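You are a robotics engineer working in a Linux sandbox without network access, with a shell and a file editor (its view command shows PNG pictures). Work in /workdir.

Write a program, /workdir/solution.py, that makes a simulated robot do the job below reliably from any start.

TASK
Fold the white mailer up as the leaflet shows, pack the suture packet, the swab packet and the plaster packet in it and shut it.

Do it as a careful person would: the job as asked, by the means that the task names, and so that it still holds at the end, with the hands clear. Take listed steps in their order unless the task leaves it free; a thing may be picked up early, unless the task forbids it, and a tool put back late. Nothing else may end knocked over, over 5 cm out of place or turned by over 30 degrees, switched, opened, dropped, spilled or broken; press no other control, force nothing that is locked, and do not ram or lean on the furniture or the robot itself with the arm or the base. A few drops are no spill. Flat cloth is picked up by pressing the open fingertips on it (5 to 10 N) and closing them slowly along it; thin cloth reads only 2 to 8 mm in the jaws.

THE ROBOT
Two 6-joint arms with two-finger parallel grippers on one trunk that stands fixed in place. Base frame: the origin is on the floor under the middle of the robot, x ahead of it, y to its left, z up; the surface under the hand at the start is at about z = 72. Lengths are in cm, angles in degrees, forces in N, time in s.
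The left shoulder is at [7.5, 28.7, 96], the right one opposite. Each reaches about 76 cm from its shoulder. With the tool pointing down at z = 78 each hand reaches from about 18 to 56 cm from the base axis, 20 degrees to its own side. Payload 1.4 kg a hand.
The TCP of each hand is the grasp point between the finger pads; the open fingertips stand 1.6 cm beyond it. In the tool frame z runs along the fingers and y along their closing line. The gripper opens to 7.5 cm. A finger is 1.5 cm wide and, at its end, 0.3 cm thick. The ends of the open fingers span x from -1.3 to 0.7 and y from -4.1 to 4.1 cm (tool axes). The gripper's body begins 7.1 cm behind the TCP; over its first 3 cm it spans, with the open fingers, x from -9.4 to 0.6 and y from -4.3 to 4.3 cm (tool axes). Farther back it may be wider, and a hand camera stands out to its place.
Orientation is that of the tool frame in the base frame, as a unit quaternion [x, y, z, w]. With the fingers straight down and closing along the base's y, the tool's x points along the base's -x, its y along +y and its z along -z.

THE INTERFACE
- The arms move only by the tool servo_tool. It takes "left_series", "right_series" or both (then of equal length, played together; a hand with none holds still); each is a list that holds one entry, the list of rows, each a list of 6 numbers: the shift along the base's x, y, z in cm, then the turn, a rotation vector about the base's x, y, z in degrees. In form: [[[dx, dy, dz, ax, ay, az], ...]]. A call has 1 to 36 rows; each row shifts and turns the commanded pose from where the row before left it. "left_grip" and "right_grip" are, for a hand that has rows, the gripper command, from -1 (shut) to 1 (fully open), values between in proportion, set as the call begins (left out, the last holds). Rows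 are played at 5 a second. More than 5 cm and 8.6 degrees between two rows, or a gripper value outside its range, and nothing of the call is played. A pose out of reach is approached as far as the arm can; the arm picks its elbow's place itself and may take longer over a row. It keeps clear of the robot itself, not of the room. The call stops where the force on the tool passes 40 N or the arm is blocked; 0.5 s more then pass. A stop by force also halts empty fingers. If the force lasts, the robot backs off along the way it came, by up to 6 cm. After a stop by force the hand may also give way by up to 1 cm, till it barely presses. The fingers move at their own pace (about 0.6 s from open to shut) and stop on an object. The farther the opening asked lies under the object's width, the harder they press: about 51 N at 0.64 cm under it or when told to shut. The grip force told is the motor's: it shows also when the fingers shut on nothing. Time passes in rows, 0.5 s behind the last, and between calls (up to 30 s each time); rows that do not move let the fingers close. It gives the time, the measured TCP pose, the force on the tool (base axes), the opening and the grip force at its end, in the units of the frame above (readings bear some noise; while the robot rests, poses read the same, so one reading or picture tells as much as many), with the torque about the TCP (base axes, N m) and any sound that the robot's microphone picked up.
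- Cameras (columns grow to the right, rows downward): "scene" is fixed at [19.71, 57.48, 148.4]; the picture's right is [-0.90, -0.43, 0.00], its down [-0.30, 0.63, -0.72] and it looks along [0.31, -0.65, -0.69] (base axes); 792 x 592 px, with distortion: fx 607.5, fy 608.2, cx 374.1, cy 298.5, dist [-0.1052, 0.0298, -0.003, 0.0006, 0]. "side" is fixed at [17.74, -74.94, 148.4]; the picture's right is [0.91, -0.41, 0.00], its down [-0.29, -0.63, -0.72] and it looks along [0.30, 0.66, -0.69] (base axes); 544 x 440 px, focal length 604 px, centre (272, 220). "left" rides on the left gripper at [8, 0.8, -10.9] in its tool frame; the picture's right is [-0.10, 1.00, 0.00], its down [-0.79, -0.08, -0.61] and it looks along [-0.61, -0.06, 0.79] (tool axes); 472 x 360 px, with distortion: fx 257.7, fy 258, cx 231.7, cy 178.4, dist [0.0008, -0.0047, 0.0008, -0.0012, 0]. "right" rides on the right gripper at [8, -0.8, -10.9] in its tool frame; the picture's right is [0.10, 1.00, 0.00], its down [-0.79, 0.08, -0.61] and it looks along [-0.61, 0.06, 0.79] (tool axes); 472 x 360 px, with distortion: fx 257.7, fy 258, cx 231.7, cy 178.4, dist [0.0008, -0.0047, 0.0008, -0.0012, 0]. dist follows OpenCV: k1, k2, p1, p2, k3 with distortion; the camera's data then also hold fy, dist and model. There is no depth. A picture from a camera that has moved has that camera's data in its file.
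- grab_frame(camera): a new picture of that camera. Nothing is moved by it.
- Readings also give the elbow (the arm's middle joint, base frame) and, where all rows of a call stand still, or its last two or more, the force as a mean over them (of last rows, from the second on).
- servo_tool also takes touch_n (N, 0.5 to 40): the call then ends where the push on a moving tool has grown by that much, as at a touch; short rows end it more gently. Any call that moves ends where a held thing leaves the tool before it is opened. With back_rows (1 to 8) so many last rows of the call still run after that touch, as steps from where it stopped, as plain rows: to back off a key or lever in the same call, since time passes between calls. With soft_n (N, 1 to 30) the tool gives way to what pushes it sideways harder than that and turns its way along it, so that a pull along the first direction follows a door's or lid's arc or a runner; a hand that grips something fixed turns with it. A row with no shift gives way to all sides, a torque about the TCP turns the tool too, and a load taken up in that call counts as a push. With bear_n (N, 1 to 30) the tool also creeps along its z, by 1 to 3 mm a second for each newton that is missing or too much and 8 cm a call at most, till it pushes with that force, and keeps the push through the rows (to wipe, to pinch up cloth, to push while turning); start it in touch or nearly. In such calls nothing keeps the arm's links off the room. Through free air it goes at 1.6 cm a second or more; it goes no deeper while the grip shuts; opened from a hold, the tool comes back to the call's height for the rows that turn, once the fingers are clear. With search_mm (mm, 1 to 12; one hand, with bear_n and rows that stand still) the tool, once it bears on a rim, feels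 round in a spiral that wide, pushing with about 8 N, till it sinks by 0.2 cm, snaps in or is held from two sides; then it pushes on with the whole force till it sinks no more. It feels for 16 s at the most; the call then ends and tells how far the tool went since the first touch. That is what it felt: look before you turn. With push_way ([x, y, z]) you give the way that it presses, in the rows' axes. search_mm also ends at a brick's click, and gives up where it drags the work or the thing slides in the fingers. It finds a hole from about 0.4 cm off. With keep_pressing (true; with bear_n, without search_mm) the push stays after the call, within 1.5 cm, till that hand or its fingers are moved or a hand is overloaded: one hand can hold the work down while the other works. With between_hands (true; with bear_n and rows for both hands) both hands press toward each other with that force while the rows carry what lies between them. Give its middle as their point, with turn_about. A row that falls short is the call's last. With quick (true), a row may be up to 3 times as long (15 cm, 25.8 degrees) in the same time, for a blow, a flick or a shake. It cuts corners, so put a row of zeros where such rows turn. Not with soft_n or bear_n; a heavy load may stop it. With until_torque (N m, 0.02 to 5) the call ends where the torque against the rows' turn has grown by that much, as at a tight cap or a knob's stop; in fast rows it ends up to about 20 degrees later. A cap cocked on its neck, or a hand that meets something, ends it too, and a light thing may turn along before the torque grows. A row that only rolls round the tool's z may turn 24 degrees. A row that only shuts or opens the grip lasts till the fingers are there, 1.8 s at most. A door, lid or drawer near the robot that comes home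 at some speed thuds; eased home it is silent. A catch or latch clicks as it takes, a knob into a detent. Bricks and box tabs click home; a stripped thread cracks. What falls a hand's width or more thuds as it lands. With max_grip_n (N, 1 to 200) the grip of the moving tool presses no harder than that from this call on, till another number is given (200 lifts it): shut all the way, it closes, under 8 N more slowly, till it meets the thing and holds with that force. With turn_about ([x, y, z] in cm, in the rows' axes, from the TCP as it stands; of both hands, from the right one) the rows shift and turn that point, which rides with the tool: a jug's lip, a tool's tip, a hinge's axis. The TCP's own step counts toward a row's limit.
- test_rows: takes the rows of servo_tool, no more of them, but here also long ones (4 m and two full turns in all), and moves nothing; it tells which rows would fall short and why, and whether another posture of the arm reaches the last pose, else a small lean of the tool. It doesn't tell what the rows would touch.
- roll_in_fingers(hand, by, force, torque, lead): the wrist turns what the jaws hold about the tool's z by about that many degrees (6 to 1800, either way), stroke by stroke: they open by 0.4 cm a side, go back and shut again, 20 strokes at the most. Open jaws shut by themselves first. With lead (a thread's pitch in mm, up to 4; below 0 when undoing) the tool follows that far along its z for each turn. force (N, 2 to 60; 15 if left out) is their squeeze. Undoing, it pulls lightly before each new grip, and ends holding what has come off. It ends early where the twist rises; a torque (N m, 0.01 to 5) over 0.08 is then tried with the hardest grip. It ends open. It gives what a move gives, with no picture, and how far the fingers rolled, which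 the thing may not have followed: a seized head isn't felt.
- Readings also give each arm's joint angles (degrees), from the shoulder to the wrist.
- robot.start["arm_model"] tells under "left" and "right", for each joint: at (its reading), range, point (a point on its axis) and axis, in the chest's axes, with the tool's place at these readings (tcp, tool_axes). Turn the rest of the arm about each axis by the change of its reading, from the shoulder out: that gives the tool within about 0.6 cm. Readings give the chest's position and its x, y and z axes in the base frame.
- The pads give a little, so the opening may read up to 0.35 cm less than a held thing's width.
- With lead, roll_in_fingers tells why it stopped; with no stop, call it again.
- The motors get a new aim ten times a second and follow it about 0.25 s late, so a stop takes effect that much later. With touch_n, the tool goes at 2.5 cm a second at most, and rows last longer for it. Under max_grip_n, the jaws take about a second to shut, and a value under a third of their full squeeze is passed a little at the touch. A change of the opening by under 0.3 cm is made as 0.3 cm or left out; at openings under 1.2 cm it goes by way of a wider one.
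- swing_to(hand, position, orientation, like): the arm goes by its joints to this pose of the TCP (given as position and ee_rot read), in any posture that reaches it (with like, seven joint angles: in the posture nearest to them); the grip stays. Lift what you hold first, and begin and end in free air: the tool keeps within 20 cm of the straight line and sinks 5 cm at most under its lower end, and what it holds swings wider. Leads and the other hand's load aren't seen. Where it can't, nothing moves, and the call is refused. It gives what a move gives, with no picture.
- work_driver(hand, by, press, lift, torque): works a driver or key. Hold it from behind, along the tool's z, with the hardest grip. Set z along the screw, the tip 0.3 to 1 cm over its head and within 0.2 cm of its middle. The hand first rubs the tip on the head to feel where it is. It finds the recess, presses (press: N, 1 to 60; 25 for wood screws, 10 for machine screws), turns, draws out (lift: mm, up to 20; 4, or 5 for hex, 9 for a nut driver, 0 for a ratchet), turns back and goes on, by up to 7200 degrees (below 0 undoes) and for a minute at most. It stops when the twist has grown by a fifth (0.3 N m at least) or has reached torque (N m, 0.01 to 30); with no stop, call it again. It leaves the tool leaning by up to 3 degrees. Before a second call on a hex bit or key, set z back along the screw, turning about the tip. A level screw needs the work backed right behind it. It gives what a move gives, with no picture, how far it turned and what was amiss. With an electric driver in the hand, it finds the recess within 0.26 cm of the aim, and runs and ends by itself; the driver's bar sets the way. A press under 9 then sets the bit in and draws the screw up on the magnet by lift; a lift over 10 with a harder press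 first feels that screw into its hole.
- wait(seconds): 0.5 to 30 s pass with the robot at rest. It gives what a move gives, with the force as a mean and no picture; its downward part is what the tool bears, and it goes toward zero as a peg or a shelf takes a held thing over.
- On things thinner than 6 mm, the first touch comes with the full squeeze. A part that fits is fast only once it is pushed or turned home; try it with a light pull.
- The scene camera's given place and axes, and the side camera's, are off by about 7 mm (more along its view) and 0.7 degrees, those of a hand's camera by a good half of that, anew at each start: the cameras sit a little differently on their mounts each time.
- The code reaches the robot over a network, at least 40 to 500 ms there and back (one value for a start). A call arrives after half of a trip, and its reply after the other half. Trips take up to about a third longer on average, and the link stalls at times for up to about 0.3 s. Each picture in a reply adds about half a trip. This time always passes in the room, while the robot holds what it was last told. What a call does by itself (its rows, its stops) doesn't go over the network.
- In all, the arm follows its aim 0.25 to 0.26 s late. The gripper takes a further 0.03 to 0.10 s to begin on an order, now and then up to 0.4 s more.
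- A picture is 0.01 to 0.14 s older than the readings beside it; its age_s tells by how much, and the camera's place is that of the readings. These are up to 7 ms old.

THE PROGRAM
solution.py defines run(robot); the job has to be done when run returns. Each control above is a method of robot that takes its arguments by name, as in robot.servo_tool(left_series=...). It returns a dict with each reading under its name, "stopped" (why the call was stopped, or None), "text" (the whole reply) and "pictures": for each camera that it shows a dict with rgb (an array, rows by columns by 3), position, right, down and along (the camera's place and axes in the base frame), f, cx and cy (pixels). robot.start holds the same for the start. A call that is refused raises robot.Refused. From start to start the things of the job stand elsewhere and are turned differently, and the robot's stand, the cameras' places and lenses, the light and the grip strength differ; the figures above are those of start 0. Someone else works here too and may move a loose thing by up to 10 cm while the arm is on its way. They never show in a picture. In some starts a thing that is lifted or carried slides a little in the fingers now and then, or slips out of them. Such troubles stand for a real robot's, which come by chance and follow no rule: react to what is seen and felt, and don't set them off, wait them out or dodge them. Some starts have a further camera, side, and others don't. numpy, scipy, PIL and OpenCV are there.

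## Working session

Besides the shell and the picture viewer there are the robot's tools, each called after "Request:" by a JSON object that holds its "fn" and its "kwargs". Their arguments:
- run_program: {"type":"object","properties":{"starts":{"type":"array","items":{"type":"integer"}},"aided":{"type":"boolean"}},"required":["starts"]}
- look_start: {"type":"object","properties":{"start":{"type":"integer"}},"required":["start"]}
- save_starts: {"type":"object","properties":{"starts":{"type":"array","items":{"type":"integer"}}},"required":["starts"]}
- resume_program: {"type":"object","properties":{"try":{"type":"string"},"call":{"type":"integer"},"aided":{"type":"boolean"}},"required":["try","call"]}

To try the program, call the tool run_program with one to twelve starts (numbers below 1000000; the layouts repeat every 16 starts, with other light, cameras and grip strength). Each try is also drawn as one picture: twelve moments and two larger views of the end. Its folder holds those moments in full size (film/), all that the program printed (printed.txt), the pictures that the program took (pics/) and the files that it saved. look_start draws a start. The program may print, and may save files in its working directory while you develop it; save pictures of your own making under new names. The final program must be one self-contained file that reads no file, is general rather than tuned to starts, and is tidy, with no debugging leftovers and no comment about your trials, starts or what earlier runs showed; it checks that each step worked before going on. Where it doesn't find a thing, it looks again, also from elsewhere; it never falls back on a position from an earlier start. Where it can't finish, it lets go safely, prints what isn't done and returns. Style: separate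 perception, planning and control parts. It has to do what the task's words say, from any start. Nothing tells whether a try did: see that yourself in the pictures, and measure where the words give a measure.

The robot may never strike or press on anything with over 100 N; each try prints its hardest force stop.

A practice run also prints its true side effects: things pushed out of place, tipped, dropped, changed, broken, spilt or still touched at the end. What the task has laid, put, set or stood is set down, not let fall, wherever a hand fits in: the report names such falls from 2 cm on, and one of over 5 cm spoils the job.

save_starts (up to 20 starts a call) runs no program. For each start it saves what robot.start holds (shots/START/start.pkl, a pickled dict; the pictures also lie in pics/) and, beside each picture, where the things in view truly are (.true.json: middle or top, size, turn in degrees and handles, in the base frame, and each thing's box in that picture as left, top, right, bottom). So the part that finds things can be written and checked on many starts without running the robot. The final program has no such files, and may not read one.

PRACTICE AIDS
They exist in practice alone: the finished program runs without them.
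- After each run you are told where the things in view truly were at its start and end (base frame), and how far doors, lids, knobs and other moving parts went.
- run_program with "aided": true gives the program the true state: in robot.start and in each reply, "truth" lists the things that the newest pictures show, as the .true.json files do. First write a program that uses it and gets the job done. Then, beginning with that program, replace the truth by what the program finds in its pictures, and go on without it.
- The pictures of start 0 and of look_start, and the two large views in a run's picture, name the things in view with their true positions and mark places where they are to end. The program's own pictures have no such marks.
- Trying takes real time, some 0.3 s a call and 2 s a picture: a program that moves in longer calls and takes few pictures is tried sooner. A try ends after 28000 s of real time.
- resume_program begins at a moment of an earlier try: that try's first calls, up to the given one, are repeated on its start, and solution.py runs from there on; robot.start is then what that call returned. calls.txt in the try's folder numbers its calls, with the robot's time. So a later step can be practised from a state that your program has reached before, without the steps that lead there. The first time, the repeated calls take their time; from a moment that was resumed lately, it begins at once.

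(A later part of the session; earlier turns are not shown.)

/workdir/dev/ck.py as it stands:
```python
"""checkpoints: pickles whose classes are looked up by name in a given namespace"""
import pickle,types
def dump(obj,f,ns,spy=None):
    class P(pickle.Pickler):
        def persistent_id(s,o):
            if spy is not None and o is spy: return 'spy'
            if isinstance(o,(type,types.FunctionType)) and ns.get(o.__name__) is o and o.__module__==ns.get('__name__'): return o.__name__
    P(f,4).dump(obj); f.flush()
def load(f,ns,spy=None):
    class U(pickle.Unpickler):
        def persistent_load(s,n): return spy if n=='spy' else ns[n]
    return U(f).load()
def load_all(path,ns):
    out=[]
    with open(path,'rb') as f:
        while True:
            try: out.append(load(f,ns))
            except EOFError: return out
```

```bash
cd /workdir && cat src/40_plan.py
```

```text
# ======================================================================================
# Planning: waypoints in the mailer's frame
# ======================================================================================

OPEN = 7.5
DOWN = np.array([0, 0, -1.0])
TIP = np.array([-0.3, 0, 1.6])      # the end of the shut fingers in the tool frame
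PADS = np.array([-0.5, 0, 0.8])     # where they hold a packet
MIDDLE = np.array([5, 0, CARD])     # of the flat blank
LEAST_X = 42                        # of the box, once the wrists need room in front of the trunk
SLOW, STEADY, FAST = 0.4, 1.0, 3.0  # cm a row


@dataclass
class Waypoint:
    side: int
    point: np.ndarray
    turn: np.ndarray
    push: np.ndarray    # the force that the hand is to exert there
    at: np.ndarray      # the point of the hand that is meant, in the tool frame
    pace: float


def raised(goal, height):
    return replace(goal, point=goal.point + [0, 0, height])


def backed(goal, distance):
    """The waypoint moved back along the fingers."""
    return replace(goal, point=goal.point - distance * goal.turn[:, 2])


def posture(camera, pitch=0.0, roll=0.0):
    """Tool axes of a hand that points down, with its camera toward the azimuth `camera`.

    It leans toward its camera by `pitch`, and toward the azimuth camera + 90 by `roll`.
    """
    return about_z(camera) @ rotation([-roll, 0, 0]) @ rotation([0, pitch, 0]) @ np.diag([1.0, -1, -1])


def lowest(turn):
    """The point of the shut fingers' end that meets a level surface first."""
    return TIP + [np.clip(-3 * turn[2, 0], -0.5, 0.5), 0, 0]


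def fingertip(turn, which, opening):
    """The same for one open finger's pad: +1 is the one toward which a positive roll leans."""
    return lowest(turn) + [0, -which * opening / 2, 0]


class Place:
    """Makes waypoints for one hand in the mailer's frame, mirrored so that v runs to the hand's side."""

    def __init__(self, mailer, side):
        self.mailer, self.side, self.origin = mailer, side, mailer.origin
        self.mirror = np.diag([1.0, side, 1.0])
        self.axes = about_z(mailer.yaw) @ self.mirror

    def __call__(self, point, turn, pace=STEADY, push=(0, 0, 0), at=TIP):
        return Waypoint(self.side, self.origin + self.axes @ point, self.axes @ turn @ self.mirror,
                        self.axes @ push, self.mirror @ at, pace)

    def local(self, point):
        return self.axes.T @ (point - self.origin)

    def behind(self, name, spot, gap, folds):
        """The point `gap` off a panel's outer face, at a spot of the flat blank, if it were folded so."""
        turn, shift = self.mailer.with_folds(folds).panel_frames()[name]
        return self.local(turn @ self.mirror @ [*spot, -gap] + shift)

    def sweep(self, name, keys, pace=STEADY):
        """Waypoints behind a panel as it folds, through keys (fold, u, v, gap, posture)."""
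        way = []
        for (*first, first_turn), (*last, last_turn) in zip(keys, keys[1:]):
            for share in steps(0, 1, 8 / max(abs(last[0] - first[0]), 8))[bool(way):]:
                fold, u, v, gap = first + share * (np.array(last) - first)
                turn = rotation(share * rotvec_of(last_turn @ first_turn.T)) @ first_turn
                point = self.behind(name, (u, v), gap, {name: fold})
                way.append(self(np.maximum(point, [-np.inf, -np.inf, 1.2]), turn, pace))
        return way


def parked(side):
    return Place(Mailer(0, 0, 0), side)((30, 33, 24), posture(170), FAST)


def standby(at):
    """Clear of the mailer however it is folded, with the hand's camera on it."""
    if at.mailer.folds[part(at.side, "outer wall")] > 70:
        return at((0, 23, 21), posture(100, 33), FAST)
    return at((-3, 21, 18), posture(100, 20), FAST)


def second_look(mailer, side):
    return Place(mailer, side)((-7, 22, 25), posture(120, 22), FAST)


def table_looks(side):
    """Poses from which a hand's camera sees its half of the table."""
    at = Place(Mailer(0, 0, 0), side)
    return [at((40, 39, 22), posture(185)), at((29, 22, 24), posture(200, -8)), parked(side)]


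def facing_robot(mailer, most=0):
    """The mailer as if it were turned about its middle to within so many degrees of straight."""
    yaw = np.clip(wrapped(mailer.yaw), -most, most)
    return mailer.moved_to(*(mailer.origin + (about_z(mailer.yaw) - about_z(yaw)) @ MIDDLE)[:2], yaw)


def calibration_looks(blank, side):
    """Poses over the blank that differ in all joints."""
    x, y, _ = facing_robot(blank).pose
    at = Place(Mailer(np.clip(x, 37, 43), np.clip(y, -10, 10), 0), side)
    return [at((0, 14, 10), posture(180, 10)), at((0, 12, 10), posture(180, 10, 35)),
            at((-6, 8, 10), posture(90, 25, -30)), at((-4, 8, 10), posture(150, 25, -25)),
            at((10, 13, 11), posture(180, 10, -50)), at((6, 10, 10), posture(90, 30, 35)), at((0, 16, 10), posture(90, 35))]


def route(mailer, goal):
    """The mailer's poses as it is slid to a goal (x, y, yaw): its middle goes straight, and a big turn comes last."""
    turn = wrapped(goal[2] - mailer.yaw)
    first, last = (np.r_[pose[:2], 0] + about_z(pose[2]) @ MIDDLE for pose in (mailer.pose, goal))
    early = np.clip(turn, -25, 25)
    keys = [(first + share * (last - first), share * early) for share in steps(0, 1, 0.1)]
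    keys += [(last, turned) for turned in steps(early, turn, 8)[1:]]
    return [mailer.moved_to(*(middle - about_z(mailer.yaw + turned) @ MIDDLE)[:2], wrapped(mailer.yaw + turned))
            for middle, turned in keys]


def needed_room(mailer, goal):
    """The cells that the mailer passes on its way to the work place, and those that the work there takes."""
    x = max(goal[0], LEAST_X)
    work = [np.array([(x + u, side * v) for u, v in half for side in SIDES])
            for half in (((-19, 29), (3, 29), (8, 21)), ((0, 21), (16, 21), (26, 19)))]
    fingers = np.c_[rectangle(-15, -11, -9, 9), np.zeros(4)] @ about_z(mailer.yaw).T + mailer.origin
    return cells_under([*work, fingers, *(panel for passing in route(mailer, goal) for panel in passing.corners())], 1.5)


@dataclass
class Pinch:
    """How a hand straddles a flap, one finger on the card inside its crease and one behind its edge, and rolls it up."""
    side: int
    crease: tuple           # a point (u, v) of it
    camera: float
    inner: int              # which finger stands on the card
    length: float           # of the flap
    tilt: float = 48
    pitch: tuple = (0, 0)   # at first and at last
    most_inset: float = 2.0
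    bite: float = 19
    dip: float = 4          # of the outer finger, so that it gets behind the edge of a flap that lies flat

    @property
    def inward(self):
        return self.inner * about_z(self.camera)[:, 1]

    def root(self, fold):
        """Where the inner finger stands."""
        inset = np.clip(OPEN - 0.45 - self.length * cosd(fold) - CARD * sind(fold), 0, self.most_inset)
        return np.array([*self.crease, CARD]) + inset * self.inward

    def waypoint(self, mailer, root, share, opening=OPEN, force=0, pace=STEADY, dip=0):
        turn = posture(self.camera, np.interp(share, (0, 1), self.pitch), self.inner * (share * self.tilt - dip))
        return Place(mailer, self.side)(root, turn, pace, force * DOWN, fingertip(turn, self.inner, opening))


def front_wall_pinch(arms, mailer):
    """The pinch on the front wall that is in easiest reach where the mailer lies, or None."""
    def strain(pinch):
        root, arm = pinch.root(mailer.folds[FRONT]), arms[pinch.side]
        first, last = pinch.waypoint(mailer, root, 0, dip=pinch.dip), pinch.waypoint(mailer, root, 1, 2)
        if not arm.has_room_to_press(first):
            return np.inf
        return max(3, 1.5 * arm.shortfall(first), arm.shortfall(raised(first, 8)), arm.shortfall(last))

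    def dip(side):
        """A hand that presses tips onto the finger that is farther from its shoulder."""
        outward = unit((mailer.origin - arms[side].points[0]) * [1, 1, 0])
        return 4 + 1.8 * min(outward @ about_z(mailer.yaw)[:, 0], 0)

    best = min((Pinch(side, (-HALF_DEPTH, v), camera, inner, HEIGHT, pitch=(0, pitch), dip=dip(side))
                for pitch, v, (camera, inner), side in product((20, 30, 5), (5.5, -5.5), ((90, -1), (270, 1)), SIDES)), key=strain)
    return best if strain(best) < 9 else None


def shift_into_reach(arms, blank, station):
    """The shortest drag after which the flat blank's front wall can be pinched up."""
    middle = blank.origin + about_z(blank.yaw) @ MIDDLE
    homeward = (np.r_[station[:2], 0] + MIDDLE - middle) * [1, 1, 0]
    ways = sorted((about_z(azimuth)[:, 0] for azimuth in range(0, 360, 45)), key=lambda way: -way @ homeward)
    for length, way in product((3, 5, 8, 12), ways):
        x, y, _ = middle + length * way
        if station[0] < x < max(middle[0], 50) and abs(y) < max(abs(middle[1]), 14):
            if all(front_wall_pinch(arms, blank.moved_to(*blank.pose + share * length * way)) for share in (0.6, 1)):
                return length * way
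    return homeward


def slide_by_front_wall(arms, mailer, goal):
    """The longest stretch of the route that a hand can go with the standing front wall in its fingers.

    Gives the hand's waypoints and the mailer as it then lies.
    """
    poses, best = route(mailer, goal), []
    for inward, pitch, v, (camera, way), side in product((0, 20), (15, 0, 30), (4, -4), ((90, 1), (270, -1)), SIDES):
        point = Place(mailer, side).behind("front wall", (-9.6, v), -CARD / 2, {})
        turn = posture(camera, pitch, way * (90 - mailer.folds["front wall"] - inward))
        stretch = [Place(pose, side)(point, turn) for pose in poses]
        if arms[side].reaches(stretch[len(best)], stretch[0], backed(stretch[0], 4), slack=3):
            stretch = list(takewhile(lambda pose: arms[side].reaches(pose, raised(pose, 8), backed(pose, 3), slack=4), stretch))
            best = max(best, stretch, key=len)
        if len(best) == len(poses):
            break
    if len(best) < 2:
        raise Trouble("no hand reaches the front wall")
    return best, poses[len(best) - 1]


def packet_grasp(arm, side, packet):
    """The waypoint at which a hand takes a packet across its width, and its pitch; None if it is out of reach."""
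    yaws = wrapped(packet.yaw - 90 - 60 * side, 180) + 60 * side + np.array([0, 180 * side])
    for pitch, roll in ((13, 0), (25, 0), (0, 0), (13, 8), (13, -8), (25, 8), (25, -8), (-15, 0)):
        for yaw in yaws:
            goal = Place(Mailer(packet.x, packet.y, yaw), side)((0, 0.5, packet.level + 1.2), posture(90, pitch, roll), at=PADS)
            if arm.reaches(goal, raised(goal, 5), backed(goal, 9)):
                return goal, pitch
    return None


def moved_along(goal, packet, moved):
    """The waypoint that lies to the moved packet as the given one does to the packet."""
    turn = about_z(wrapped(moved.yaw - packet.yaw, 180))
    return replace(goal, point=[moved.x, moved.y, 0] + turn @ (goal.point - [packet.x, packet.y, 0]), turn=turn @ goal.turn)


def laid_down(side, packet, pitch):
    """The waypoint of a hand that sets down a packet which lies lengthwise ahead."""
    return Place(Mailer(packet.x, packet.y, 90 * side), side)((0, 0.5, 1.3), posture(90, pitch), at=PADS)


def lies_in(packet, cells):
    return (cells_under([packet.corners()]) & cells).any()


def free_spots(arm, side, packet, pitch, needed, others, bare):
    """The packet laid lengthwise ahead on spots that are free and in a hand's reach, the near and roomy ones first."""
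    def share(cells, margin):
        return cv2.blur(np.float32(cells), [2 * int((size / 2 + margin) / CELL) + 1 for size in (packet.width, packet.length)])

    taken = needed | cells_under([other.corners() for other in others], 1.2)
    cost = (np.hypot(MAP_X - packet.x, MAP_Y - packet.y) + 6 * np.maximum(np.abs(MAP_Y) - 35, 0) + 0.5 * MAP_X
            + 200 * (1 - share(bare, 3)) + 200 * share(taken, 1.5))
    reach = np.hypot(MAP_X - arm.points[0, 0], MAP_Y - arm.points[0, 1])
    cost[(share(taken | ~bare, 0.7) > 0) | (np.abs(reach - 42) > 16) | (np.abs(side * MAP_Y - 21) > 21)] = np.inf
    while np.isfinite(cost.min()):
        spot = replace(packet, x=MAP_X.flat[cost.argmin()], y=MAP_Y.flat[cost.argmin()], yaw=0.0)
        if arm.reaches(laid_down(side, spot, pitch), raised(laid_down(side, spot, pitch), 4), slack=3):
            yield spot
        cost[np.hypot(MAP_X - spot.x, MAP_Y - spot.y) < 0.9] = np.inf


def core(cells):
    """What is left of the needed room where the table has no more to spare."""
    return cv2.distanceTransform(np.uint8(cells), cv2.DIST_L2, 3) * CELL > 3


def packet_spot(arm, side, packet, pitch, needed, others, bare):
    """The best free spot for a packet that leaves one for the others that are in the way on its side."""
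    waiting = [other for other in others if side * other.y > 0 and lies_in(other, needed)]
    for room, later in ((needed, waiting), (needed, []), (core(needed), [])):
        for spot in free_spots(arm, side, packet, pitch, room, others, bare):
            if all(any(free_spots(arm, side, other, 13, room, [spot], bare)) for other in later):
                return spot
    raise Trouble(f"there is no free spot for the {packet.name}")


EDGES_DOWN = posture(270, -50)      # the fingers' slanting edges lie level
EDGE = np.array([-2.4, 0, -0.3])    # a point of these edges
EAR_SPAN = 6.1                      # the opening of fingers that lie on both ears of a side


def on_front_ear(at, wall, ear):
    """Waypoint of the front finger on the front ear, at these folds, with the other finger a little higher.

    It lies near the wall, since it would slip down the ear's slanting end.
    """
    name = part(at.side, "front ear")
    point = at.behind(name, (-11.38, 11), -CARD / 2, {FRONT: wall, name: ear})
    return at(point, rotation([0, -8, 0]) @ EDGES_DOWN, SLOW, at=EDGE + [0, EAR_SPAN / 2, 0])


def on_both_ears(at, wall, opening):
    return at(at.local(on_front_ear(at, wall, 84).point) + [opening / 2, 0, 0], EDGES_DOWN, SLOW, at=EDGE)


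def there_and_back(way):
    return way, [replace(goal, pace=max(goal.pace, 1.2)) for goal in way[-2::-1]]


# The ways of shut fingers that get behind a flap and push it so far over that it springs back to square.

def front_wall_way(at):
    upright, turn = posture(90, 25), posture(90, 25, 20)
    u = -HALF_DEPTH - HEIGHT * cosd(at.mailer.folds["front wall"]) - 1.7
    over = at.sweep("front wall", [(90, -10.3, 0, 0.3, turn), (120, -10.3, 0, 0.3, turn), (152, -10.6, 0, 0.1, upright)])
    return there_and_back([at((u, 14, 13), upright), at((u, 0, 10), upright, FAST), at((u, 0, 2.5), upright),
                           at((min(u + 3, -7.5), 0, 3), turn), *over, replace(over[-1], push=12 * DOWN)])


def back_wall_upright_way(at, now):
    """This one only pushes the back wall upright, by the tuck flap that stands out from it."""
    low, high = posture(180, 25, -50), posture(180, 10, -45)
    up = at.sweep(BACK, [(now, 23.3, 16, 2.5, low), (now, 23.3, 6.3, 2.5, low), (now + 10, 23.3, 6.3, 1.2, low),
                         (max(now + 15, 91), 23.3, 6.3, 0.5, high)])
    return [at((10, 21, 16), low), *up], at.sweep(BACK, [(77, 23.3, 6.3, 1.2, high), (77, 23.3, 17, 1.2, high)], 1.5)


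def back_wall_way(at):
    up, away = back_wall_upright_way(at, at.mailer.folds[BACK])
    over = at.sweep(BACK, [(95, 23.3, 6.3, 0.6, posture(180, 10, -45)), (122, 21, 6.3, 0.4, posture(140, 0, -30)),
                           (128, 15, 4, 0.4, posture(100, 15, -15)), (132, 10.8, 2, 0.3, posture(90, 20, -10)),
                           (152, 10.8, 2, 0.1, posture(90, 20))])
    return [*up, *over, replace(over[-1], push=12 * DOWN)], [*over[::-1], *away]


def front_ear_way(at):
    name, first = part(at.side, "front ear"), posture(90, 40, 20)
    now = at.mailer.folds[name]
    way = at.sweep(name, [(now, -7.4, 13.2, 2, first), (now + 10, -7.4, 13.2, 0.4, first),
                          (max(now + 15, 90), -7.4, 12.9, 0.5, posture(90, 45, 5)),
                          (156, -7.4, 12.8, 0.2, posture(90, 35, -5))], 0.8)
    return there_and_back([raised(way[0], 9), *way])


def back_ear_way(at):
    name, first = part(at.side, "back ear"), posture(180, 10, -55)
    now = at.mailer.folds[name]
    start = at.sweep(name, [(now, 7.8, 17, 2, first), (now, 7.8, 12.3, 2, first), (now + 10, 7.8, 12.3, 0.6, first),
                            (max(now + 15, 60), 7.8, 12.3, 0.6, posture(180, 20, -52))], 0.8)
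    over = at.sweep(name, [(65, 7.8, 12.3, 0.6, posture(180, 20, -52)), (90, 7.8, 12.3, 0.5, posture(180, 28, -50)),
                           (125, 7.8, 12.3, 0.6, posture(180, 42, -40)), (154, 7.8, 12.3, 0.5, posture(180, 44, -25))], 0.8)
    return [at((2, 21, 12), first), *start, *over], [*there_and_back(over)[1], at((1, 18, 8), first, 2)]


def wing_way(at):
    name, first = part(at.side, "lid wing"), posture(180, 10, -55)
    now = at.mailer.folds[name]
    way = at.sweep(name, [(now, 16.6, 17, 2, first), (now, 16.6, 12.2, 2, first), (now + 10, 16.6, 12.2, 0.6, first),
                          (max(now + 15, 90), 16.6, 11.9, 0.5, posture(180, 28, -55)),
                          (145, 16.6, 11.9, 0.5, posture(180, 42, -48)), (178, 16.6, 12.0, 0.2, posture(180, 45, -45))], 0.8)
    there, back = there_and_back([at((2, 21, 14), first), *way])
    return [*there, replace(there[-1], push=at.axes @ [4, 0, 0])], back
```

```bash
cd /workdir && cat src/35_table.py && cat tmp/ed1.py && cat tmp/w3.py && cat tmp/p3.py && cat tmp/p6.py
```

```text
# ======================================================================================
# Perception: what lies on the table
# ======================================================================================

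CELL = 0.5
MAP_X, MAP_Y = np.meshgrid(np.arange(0, 90, CELL), np.arange(-64, 64, CELL), indexing="ij")


def from_above(view, image):
    """An image of this view laid out on the table's map, and the cells that it shows."""
    pixels = view.project(np.dstack([MAP_X, MAP_Y, np.full_like(MAP_X, TABLE_Z)])).astype(np.float32)
    laid_out = cv2.remap(cv2.GaussianBlur(image, (0, 0), 1.2), pixels, None, cv2.INTER_LINEAR, borderMode=cv2.BORDER_REPLICATE)
    return laid_out, view.shows(pixels) & (sampled(view.hidden, pixels, 0) == 0)


def cells_under(shapes, margin=0.0):
    """The cells of the map within a margin of these convex shapes."""
    cells = np.zeros(MAP_X.shape, np.uint8)
    for corners in shapes:
        hull = cv2.convexHull(np.int32(np.rint((corners[:, 1::-1] - [MAP_Y[0, 0], MAP_X[0, 0]]) / CELL)))
        cv2.fillConvexPoly(cells, hull, 1)
    return cv2.distanceTransform(1 - cells, cv2.DIST_L2, 3) * CELL <= margin


def find_blank(view):
    """The best fit of the flat blank anywhere on the table."""
    shade, seen = from_above(view, np.log(view.grey + 20))
    slope = np.array(np.gradient(cv2.GaussianBlur(shade, (0, 0), 1))) * seen
    slope = np.float32(slope / (np.linalg.norm(slope, axis=0) + 0.02))
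    beyond = EDGE_POINT + 0.6 * EDGE_OUTWARD + [0, 0, TABLE_Z]
    outer = np.isinf(panel_hits(Mailer(0, 0, 0).panel_frames(), np.array([0, 0, 1e3]), beyond).min(0))
    guesses = []
    for yaw in range(-180, 180, 3):
        cells = np.int32(np.rint(EDGE_POINT[outer] @ about_z(yaw).T / CELL)) + 60
        pattern = np.zeros((121, 121, 3), np.float32)
        np.add.at(pattern, (cells[:, 0], cells[:, 1]), -EDGE_OUTWARD[outer] @ about_z(yaw).T)
        score = sum(cv2.filter2D(slope[axis], -1, pattern[..., axis], borderType=cv2.BORDER_CONSTANT) for axis in (0, 1))
        guesses.append((score.max(), MAP_X.flat[score.argmax()], MAP_Y.flat[score.argmax()], yaw))
    return fit_edges([view], Mailer(*max(guesses)[1:]), (8, 5, 3, 3), place=(2, 4))


def bare_table(views, blank):
    """The cells that some view shows as plain grey table."""
    around = cells_under(blank.corners(), 9) & ~cells_under(blank.corners(), 3) & (MAP_X > 34)
    bare = np.zeros(MAP_X.shape, bool)
    for view in views:
        colour, seen = from_above(view, np.log(view.rgb.astype(np.float32) + 20))
        plain = seen & (np.hypot(*np.gradient(colour, axis=(0, 1))).max(2) < 0.035)
        if np.count_nonzero(plain & around) > 200:
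            tone = colour - np.median(colour[plain & around], 0)
            plain &= (np.ptp(tone, axis=2) < 0.12) & (np.abs(tone.mean(2)) < 0.35)
            bare |= cv2.morphologyEx(np.uint8(plain), cv2.MORPH_OPEN, np.ones((7, 7))) > 0
    return bare


def table_edge(view, blank):
    """How far ahead the table begins, if the view shows a long straight edge across the robot's front."""
    colour, seen = from_above(view, np.log(view.rgb.astype(np.float32) + 20))
    along_x, along_y = (np.abs(slope).max(2) for slope in np.gradient(colour, axis=(0, 1)))
    counted = seen & ~cells_under(blank.corners(), 2) & (np.abs(MAP_Y) < 45)
    marks = np.float32(counted & (along_x > 0.02) & (along_x > 2 * along_y))
    edge = 0.0
    for slant in np.arange(-0.05, 0.051, 0.01):
        cells = np.dstack([(MAP_Y - MAP_Y[0, 0]), MAP_X + slant * MAP_Y]) / CELL
        found, looked = (sampled(np.float32(image), cells).sum(1) for image in (marks, counted))
        edge = max([edge, *MAP_X[(found > 0.6 * looked) & (found * CELL > 18) & (MAP_X[:, 0] < 40), 0]])
    return edge


def packet_colour(view, packet):
    hue, saturation, value = np.moveaxis(cv2.cvtColor(np.float32(view.rgb / 255), cv2.COLOR_RGB2HSV), 2, 0)
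    least = np.interp(value, (0.85, 0.97), (0.33, 0.14))     # strong light washes colours out
    return np.uint8((np.abs(wrapped(hue - packet.hue)) < 20) & (saturation > least) & (saturation * value > 0.09))


def shows_inside(view, mailer, packet):
    """Whether a view from above shows the packet's colour within the box's walls."""
    pixels = np.argwhere(cv2.morphologyEx(packet_colour(view, packet), cv2.MORPH_OPEN, np.ones((3, 3))))[:, ::-1]
    if len(pixels) == 0:
        return False
    spots = (view.onto_level(pixels, TABLE_Z + packet.level + PACKET_HEIGHT) - mailer.origin) @ about_z(mailer.yaw)
    return np.count_nonzero((np.abs(spots[:, :2]) < [HALF_DEPTH, HALF_WIDTH]).all(1)) > 200


def match_packet(view, packet, middle, cell=0.2):
    """The best place for the packet near a point, and its misfit: 0 for a white label in a coloured border on grey."""
    ticks = np.arange(-55, 56) * cell
    spots = np.dstack([*np.meshgrid(ticks, ticks), np.zeros((len(ticks),) * 2)]) + middle
    pixels = view.project(spots).astype(np.float32)
    seen = view.shows(pixels) & (sampled(view.hidden, pixels, 0) == 0)
    tone = np.log(cv2.remap(view.rgb, pixels, None, cv2.INTER_LINEAR) + 20.0)
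    tone -= np.median(tone[seen], 0) if seen.any() else 0
    coloured = np.clip(tone @ unit(cosd(packet.hue - np.array([0, 120, 240]))) / 0.1 - 0.5, 0, 1)
    marks = np.float32(np.where(seen, np.maximum(coloured, np.clip(tone.mean(2) / 0.2 - 0.5, 0, 0.8)), 0.4))

    def cells(corners):
        flat = view.onto_level(view.project(corners), middle[2]) - middle
        shape = np.zeros(marks.shape, np.uint8)
        return cv2.fillConvexPoly(shape, cv2.convexHull(np.int32(16 * (flat[:, :2] - ticks[0]) / cell)), 1, shift=4)

    def best_shift(yaw):
        placed = replace(packet, x=middle[0], y=middle[1], yaw=yaw)
        inside = cells(placed.corners(-0.1))
        around = cv2.dilate(inside, np.ones((11, 11))) - inside
        scores = cv2.filter2D(marks, -1, np.float32(inside / inside.sum() - around / around.sum()))[30:-30, 30:-30]
        _, score, _, (column, row) = cv2.minMaxLoc(scores)
        return replace(placed, x=middle[0] + ticks[30 + column], y=middle[1] + ticks[30 + row]), 0.9 - score

    found, _ = min(map(best_shift, range(-90, 90, 6)), key=lambda match: match[1])
    found, misfit = min(map(best_shift, found.yaw + np.arange(-4, 5)), key=lambda match: match[1])
    whole, label = (cells(found.corners(margin)[4:]) > 0 for margin in (0, -1.7))
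    return found, misfit + coloured[label].mean() + (coloured[whole].mean() < 0.15) + (1 - seen[whole].mean()) / 2


def find_packet(view, packet):
    """The packet where the view shows it best (None if it isn't seen), and its misfit."""
    joined = cv2.morphologyEx(packet_colour(view, packet), cv2.MORPH_CLOSE, np.ones((5, 5)))
    matches = [(None, 0.72)]
    for contour in cv2.findContours(joined, cv2.RETR_EXTERNAL, cv2.CHAIN_APPROX_SIMPLE)[0]:
        hull = cv2.convexHull(contour)[:, 0]
        if cv2.contourArea(hull) > 80 and view.rays(hull)[:, 2].max() < -0.2:
            top = TABLE_Z + packet.level + PACKET_HEIGHT
            (x, y), size, _ = cv2.minAreaRect(np.float32(view.onto_level(hull, top)[:, :2]))
            if 15 < x < 80 and abs(y) < 62 and 3.5 < max(size) < packet.length + 5:
                matches.append(match_packet(view, packet, np.array([x, y, top])))
    return min(matches, key=lambda match: match[1])
import re
def sub(f,a,b,n=1):
    s=open(f).read(); assert s.count(a)>=1,(f,a); assert n==0 or s.count(a)==n,(f,a,s.count(a)); open(f,'w').write(s.replace(a,b))
def between(f,a,b,new):
    s=open(f).read(); i=s.index(a); j=s.index(b,i) if b else len(s); open(f,'w').write(s[:i]+new+s[j:])
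import sys; sys.path.insert(0,'/workdir/dev')
from sim import *
import load; load.COMPLIANCE[:]=np.degrees(1/load.STIFFNESS)+load.FLEX
sim,job=make(Mailer(42.5,0,0,folds(front=69,back=59,fe=74,be=74,Lin=15,Rout=30,Rtop=2,Rin=20)),verbose=True)
load.COMPLIANCE[:]=np.degrees(1/load.STIFFNESS)+load.FLEX
sim.top[CREASES.index('right wall top')]=30
job.survey=job.locate; job.stand_by(*SIDES); job.station=job.mailer.pose
job.lock_side_wall(RIGHT)
import sys; sys.path.insert(0,'/workdir/dev')
from kinbot import *
import time
ideal()
bot=KinBot(3); arms={s:Arm(bot.st,s) for s in SIDES}
L=[(44,-10,-6),(39,-19,7),(34,12,12),(35,6,-2),(51,-15,184),(41,8,23),(45,-14,-63),(38,-6,-20),(42,-15,16),(39,10,-5),(39,-7,1),(44,-12,2),(49,-18,106),(36,-4,-19),(36,1,125),(34,7,0)]
def d(p): return '-' if p is None else f'{p.side},{p.crease[1]},{p.camera},{p.pitch[1]}'
for i,l in enumerate(L):
    t=time.time(); print(i,l,*[d(front_wall_pinch(arms,Mailer(l[0]+dx,l[1],l[2]))) for dx in(-1,0,1,2)],round(time.time()-t,1),flush=True)
import sys; sys.path.insert(0,'/workdir/dev')
from kinbot import *
ideal()
bot=KinBot(3); arms={s:Arm(bot.st,s) for s in SIDES}
L=[(44,-10,-6),(39,-19,7),(34,12,12),(35,6,-2),(41,8,23),(46,-14,-63),(38,-6,-20),(42,-15,16),(39,10,-5),(44,-12,2),(49,-18,106),(36,-4,-19),(36,1,125),(34,7,0)]+[(x,-15,180) for x in(49,47,46,45,44,43,42,41)]
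for l in L:
    M=Mailer(*l); p=front_wall_pinch(arms,M)
    if p is None: print(l,None); continue
    a=arms[p.side]; r=p.root(0); qs=[a.solve(w.point,w.turn,a.home,w.at,a.limits) for w in(p.waypoint(M,r,0,dip=4),p.waypoint(M,r,1,2))]
    w=p.waypoint(M,r,0); print(l,p.side,p.crease[1],p.camera,p.pitch,'elbow %.0f %.0f'%(qs[0][2],qs[1][2]),'reach %.1f'%np.hypot(*(w.point-a.points[0])[:2]),'c %.2f'%(unit((w.point-a.points[0])*[1,1,0])@-about_z(M.yaw)[:,0]),qs[0].round(0),qs[1].round(0))
```

```bash
cd /workdir && grep -h -i "blocked\|stopped" -r */054_start59/log.txt 2>/dev/null | cut -c1-260 | head; ls; cat dev/lg.sh; cat dev/e8.py; cat dev/hooks.py | head -120
```

```text
129 t328 send<follow box 43.6 -11.7 2 | front=132 | r [-5.4 -5.4  1.1] F[ 1 -1 -4] op0.3 g7 stopped:stopped in row 3 (right hand): the held thing left the tool; the commanded pose is now the measured one
131 t331 send<follow box 43.5 -11.7 2 |  | r [-5.3 -5.4  1.1] F[ 0  0 -2] op0.3 g6 stopped:stopped in row 2 (right hand): the held thing left the tool; the commanded pose is now the measured one
133 t334 send<follow box 43.5 -11.7 2 |  | r [-5.3 -5.4  1.2] F[ 0  1 -2] op0.3 g6 stopped:stopped in row 2 (right hand): the held thing left the tool; the commanded pose is now the measured one
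135 t337 send<follow box 43.5 -11.7 2 |  | r [-5.3 -5.4  1.2] F[ 1  0 -2] op0.3 g6 stopped:stopped in row 2 (right hand): the held thing left the tool; the commanded pose is now the measured one
137 t340 send<follow box 43.5 -11.7 2 |  | r [-5.3 -5.5  1.1] F[ 0  0 -3] op0.3 g6 stopped:stopped in row 2 (right hand): the held thing left the tool; the commanded pose is now the measured one
284 t814 send<follow box 43.0 0.7 -2 | Rout=86 Rtop=80 Rin=52 | r [-1.3  9.3  3.9] F[ 1 -2 -6] op3.4 g9 stopped:stopped in row 5 (right hand): the arm was blocked (hand on something outside); the commanded pose is now the measured one stops so far:1
292 TROUBLE stopped in row 5 (right hand): the arm was blocked (hand on something outside); the commanded pose is now the measured one
332 t952 send<follow box 42.6 1.0 -6 | Rout=86 Rin=86 | r [-1.6 10.   3. ] F[ 1  1 -2] op3.2 stopped:stopped in row 8 (right hand): the held thing left the tool; the commanded pose is now the measured one stops so far:1
354 t997 send<follow box 42.6 1.0 -6 | Rout=86 Rtop=58 Rin=84 | r [-1.8  9.9  2.7] F[ 1 -1 -2] op3.2 g2 stopped:stopped in row 8 (right hand): the held thing left the tool; the commanded pose is now the measured one stops so far:1
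516 t1466 send<follow box 41.9 -0.3 -5 | Ltop=82 Lin=84 | l [-1.   8.6  2.3] F[ 1  1 -4] op2.0 g7 stopped:stopped in row 2 (left hand): the held thing left the tool; the commanded pose is now the measured one stops so far:1
build.py
dev
pics
runs
shots
solution.py
src
start0
tmp
tools_mosaic.py
#!/bin/bash
# lg.sh run first last [filter-out regex]
sed -n "/^$2 /,/^$3 /p" /workdir/runs/$1/log.txt | grep -v "_spy\|look<\|stand_by${4:+\|$4}" | sed -E 's/ stops so far.*//; s/box ([0-9.]+) ([-0-9.]+) /\1,\2,/; s/follow<//; s/_side_wall//g; s/ \|  \|/ |/; s/ t[0-9]+ / /; s/stopped:stopped in row/STOP/; s/ \((right|left) hand\): the//; s/\[ +/[/g; s/  +/ /g' | cut -c1-${W:-125}
import time
_track=track_mailer
def track_mailer(views,before,stirred):
    t=time.process_time(); fit=_track(views,before,stirred); track_mailer.last=f'{len(views)}v {time.process_time()-t:.1f}s {fit.share:.2f}/{fit.expected.sum():.0f}'; return fit
_survey=Job.survey
OVERRIDE=False
def _checked_survey(self,*sides):
    spy=self.crew.robot; lost=None
    try: _survey(self,*sides)
    except Trouble as e: lost=e
    if not spy.truth or getattr(spy.job,'frame',None) is None:
        spy.say(spy.n,'SEEN',track_mailer.last,self.mailer.pose,*[f'{short(n)}={v:.0f}' for n,v in self.mailer.folds.items() if abs(v)>3],'LOST' if lost else '')
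        if lost: raise lost
        return
    T,M,ages=spy.true_mailer(),self.mailer,spy.ages(); d=(M.origin-T.origin)@about_z(T.yaw); dy=wrapped(M.yaw-T.yaw)
    far=SIDE_NAME[-sides[0]] if len(sides)==1 else '#'
    err={n:whole_fold(M,n)-whole_fold(T,n) for n in FLAPS if ages[n]<len(sides) and not n.startswith(far)}
    wrong=[n for n,e in err.items() if abs(e)>15]; off=np.linalg.norm(d)>.9 or abs(dy)>3.5
    spy.say(spy.n,'SEEN',track_mailer.last,f'd {d[0]:.2f} {d[1]:.2f} {dy:.1f}',*[f'{short(n)}{whole_fold(T,n):.0f}{e:+.0f}' for n,e in err.items() if abs(e)>3.5],'WRONG' if wrong or off else '','LOST' if lost else '')
    if OVERRIDE and (wrong or off or lost):
        self.mailer=replace(T,folds={n:T.folds[n] if ages[n]<len(sides) else M.folds[n] for n in CREASES}); self.stirred={}
    elif lost: raise lost
Job.survey=_checked_survey
_take=Crew.take
def _timed_take(self,reply):
    if reply.get('t',0)>2000 and not getattr(self,'late',0): self.late=1; raise GiveUp('dev time limit')
    return _take(self,reply)
Crew.take=_timed_take

# ---------------------------------------------------------------- development hooks
import sys,os,inspect,copy; sys.path.insert(0,'/workdir/dev')
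import ck
np.set_printoptions(precision=1,suppress=True,linewidth=200)
def short(n): return n.replace('white mailer ','').replace('right ','R').replace('left ','L').replace(' wall','').replace('wall ','').replace('front ear','fe').replace('back ear','be').replace('lid wing','wing').replace(' flap','').replace('outer','out').replace('inner','in')
_rtj=Hand.command_for
def _spy_rtj(self,q,at=TIP,push=np.zeros(3)): self.at=at; return _rtj(self,q,at,push)
Hand.command_for=_spy_rtj
_look=Crew.look
def _spy_look(self,camera):
    v=_look(self,camera); s=self.robot
    if isinstance(s,Spy):
        w=copy.copy(v); w.rgb=cv2.imencode('.png',np.ascontiguousarray(v.rgb))[1]; w.grey=w.blocked=None; w.hidden=np.packbits(v.hidden>0)
        ck.dump((s.n,camera,w,s.true_mailer() if s.truth else None,s.job.mailer,{k:t for k,t in s.truth.items() if 'packet' in k},dict(s.job.stirred),inspect.stack(0)[2 if '<' in inspect.stack(0)[1].function else 1].function,s.ages()),s.views,globals())
    return v
Crew.look=_spy_look
class Spy:
    def __init__(s,robot):
        s.robot=robot; s.Refused=robot.Refused; s.start=robot.start; s.n=0; s.log=open('log.txt','w'); s.views=open('views.pkl','wb'); s.truth={}; s.shown={}; s.job=None
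        s.skip_to=None; s.stop_at='#'; s.resumed=robot.start.get('t',1)>0; s.note(s.start)
        if s.resumed:
            run,n,s.skip_to,s.stop_at=open('/workdir/dev/resume.txt').read().split(); s.n=int(n)
            s.old,s.truth,s.start,s.extra=ck.load(open(f'/workdir/runs/{run}/ck_{n}.pkl','rb'),globals(),s)
    def mark(s,label='',extra=None):
        ck.dump((s.job,s.truth,dict(s.start,pictures={}),extra),open(f'ck_{s.n}.pkl','wb'),globals(),s); s.say(s.n,'MARK',label)
    def note(s,r):
        for t in r.get('truth') or []: s.truth[t['name']]=dict(t,n=s.n)
    def ages(s): return {n:s.n-s.truth.get('white mailer '+n,{'n':-999})['n'] for n in CREASES}
    def true_mailer(s):
        m=s.truth['white mailer']; f=dict(s.job.mailer.folds) if s.job.mailer else dict.fromkeys(CREASES,0.)
        f.update({n:s.truth['white mailer '+n]['now'] for n in CREASES if 'white mailer '+n in s.truth})
        M=Mailer(*m['centre'][:2],wrapped(m['yaw']+90),f)
        if getattr(s.job,'frame',None) is not None: a,b=s.job.frame; M=M.moved_to(*(b.origin+about_z(b.yaw-a.yaw)@(M.origin-a.origin))[:2],wrapped(M.yaw+b.yaw-a.yaw))
        return M
    def say(s,*a): print(*a,file=s.log,flush=True)
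    def __getattr__(s,name):
        def call(**a):
            s.n+=1; r=getattr(s.robot,name)(**a); s.note(r); who=[f.function for f in inspect.stack(0)[1:7] if f.function not in('send','play','take','<listcomp>','run','_spy_look')][:2]; txt=''
            if 'white mailer' in s.truth:
                m=s.true_mailer(); ch={n:v for n,v in m.folds.items() if abs(v-s.shown.get(n,0))>2}; s.shown.update(ch); tilt=s.truth['white mailer']['tilt']
                txt=f"box {m.x:.1f} {m.y:.1f} {m.yaw:.0f}{' T%d'%tilt if tilt>1 else ''} | "+' '.join(f'{short(n)}={v:.0f}' for n,v in ch.items())
            else: m=s.job.mailer
            for side,h in s.job.crew.hands.items():
                if h.name+'_series' in a and m is not None:
                    h.read(r); P=Place(m,side)
                    at=getattr(h,'at',TIP); at=at if abs(at[1])<.01 else np.array([at[0],np.sign(at[1])*h.opening/2,at[2]])
                    txt+=f" | {h.name[0]} {P.local(h.point(at))} F{np.round(P.axes.T@-h.force).astype(int)} op{h.opening:.1f}"+(f" g{h.squeeze:.0f}" if h.squeeze>1 and h.opening>.05 else '')
            s.say(f"{s.n} t{r.get('t',0):.0f} {'<'.join(who)}",txt,*[f'{k}:{v}' for k,v in r.items() if not k.startswith(('left_','right_','chest','left joints','right joints','stopped in')) and k not in('text','t','truth','pictures','taken') and v]); return r
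        return call
def dev_job(robot):
    spy=Spy(robot); job=spy.job=Job(spy)
    if spy.resumed:
        crew=job.crew; job.__dict__.update(spy.old.__dict__); crew.__dict__.update(job.crew.__dict__); job.crew=crew
    return spy,job

_achieve=Job.achieve
def _spy_achieve(self,what,done,step,*a,tries=4):
    spy=self.crew.robot
    if spy.skip_to and spy.skip_to not in what: return
    spy.skip_to=None
    if spy.stop_at in what: raise GiveUp('dev stop')
    def logged(*a):
        if 'straight' not in what or True: spy.mark(what)
        try: step(*a)
        except Trouble as e: spy.say(spy.n,'TROUBLE',e); raise
    _achieve(self,what,done,logged,*a,tries=tries)
Job.achieve=_spy_achieve
_bear=Job.get_bearings
def _spy_bear(self):
    _bear(self); spy=self.crew.robot
    if spy.truth:
        t=spy.true_mailer(); self.frame=t,self.mailer
        spy.say(spy.n,'BEARINGS off',self.mailer.pose-t.pose,'station',self.station,list(self.crew.fixed_poses),*[f"{k[:3]} {np.hypot(p.x-spy.truth[k]['centre'][0],p.y-spy.truth[k]['centre'][1]):.1f}" for k,p in self.packets.items() if k in spy.truth])
    for h in self.crew.hands.values(): spy.say('cal',h.arm.errors)
Job.get_bearings=_spy_bear
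def run(robot):
    spy,job=dev_job(robot)
    try: job.do(); print('DONE')
    except GiveUp as e: print('GAVE UP',e)
    spy.mark('end')
    with suppress(Trouble): job.crew.swing(*map(parked,SIDES),openings=dict.fromkeys(SIDES,OPEN))
    job.crew.look('scene')
```

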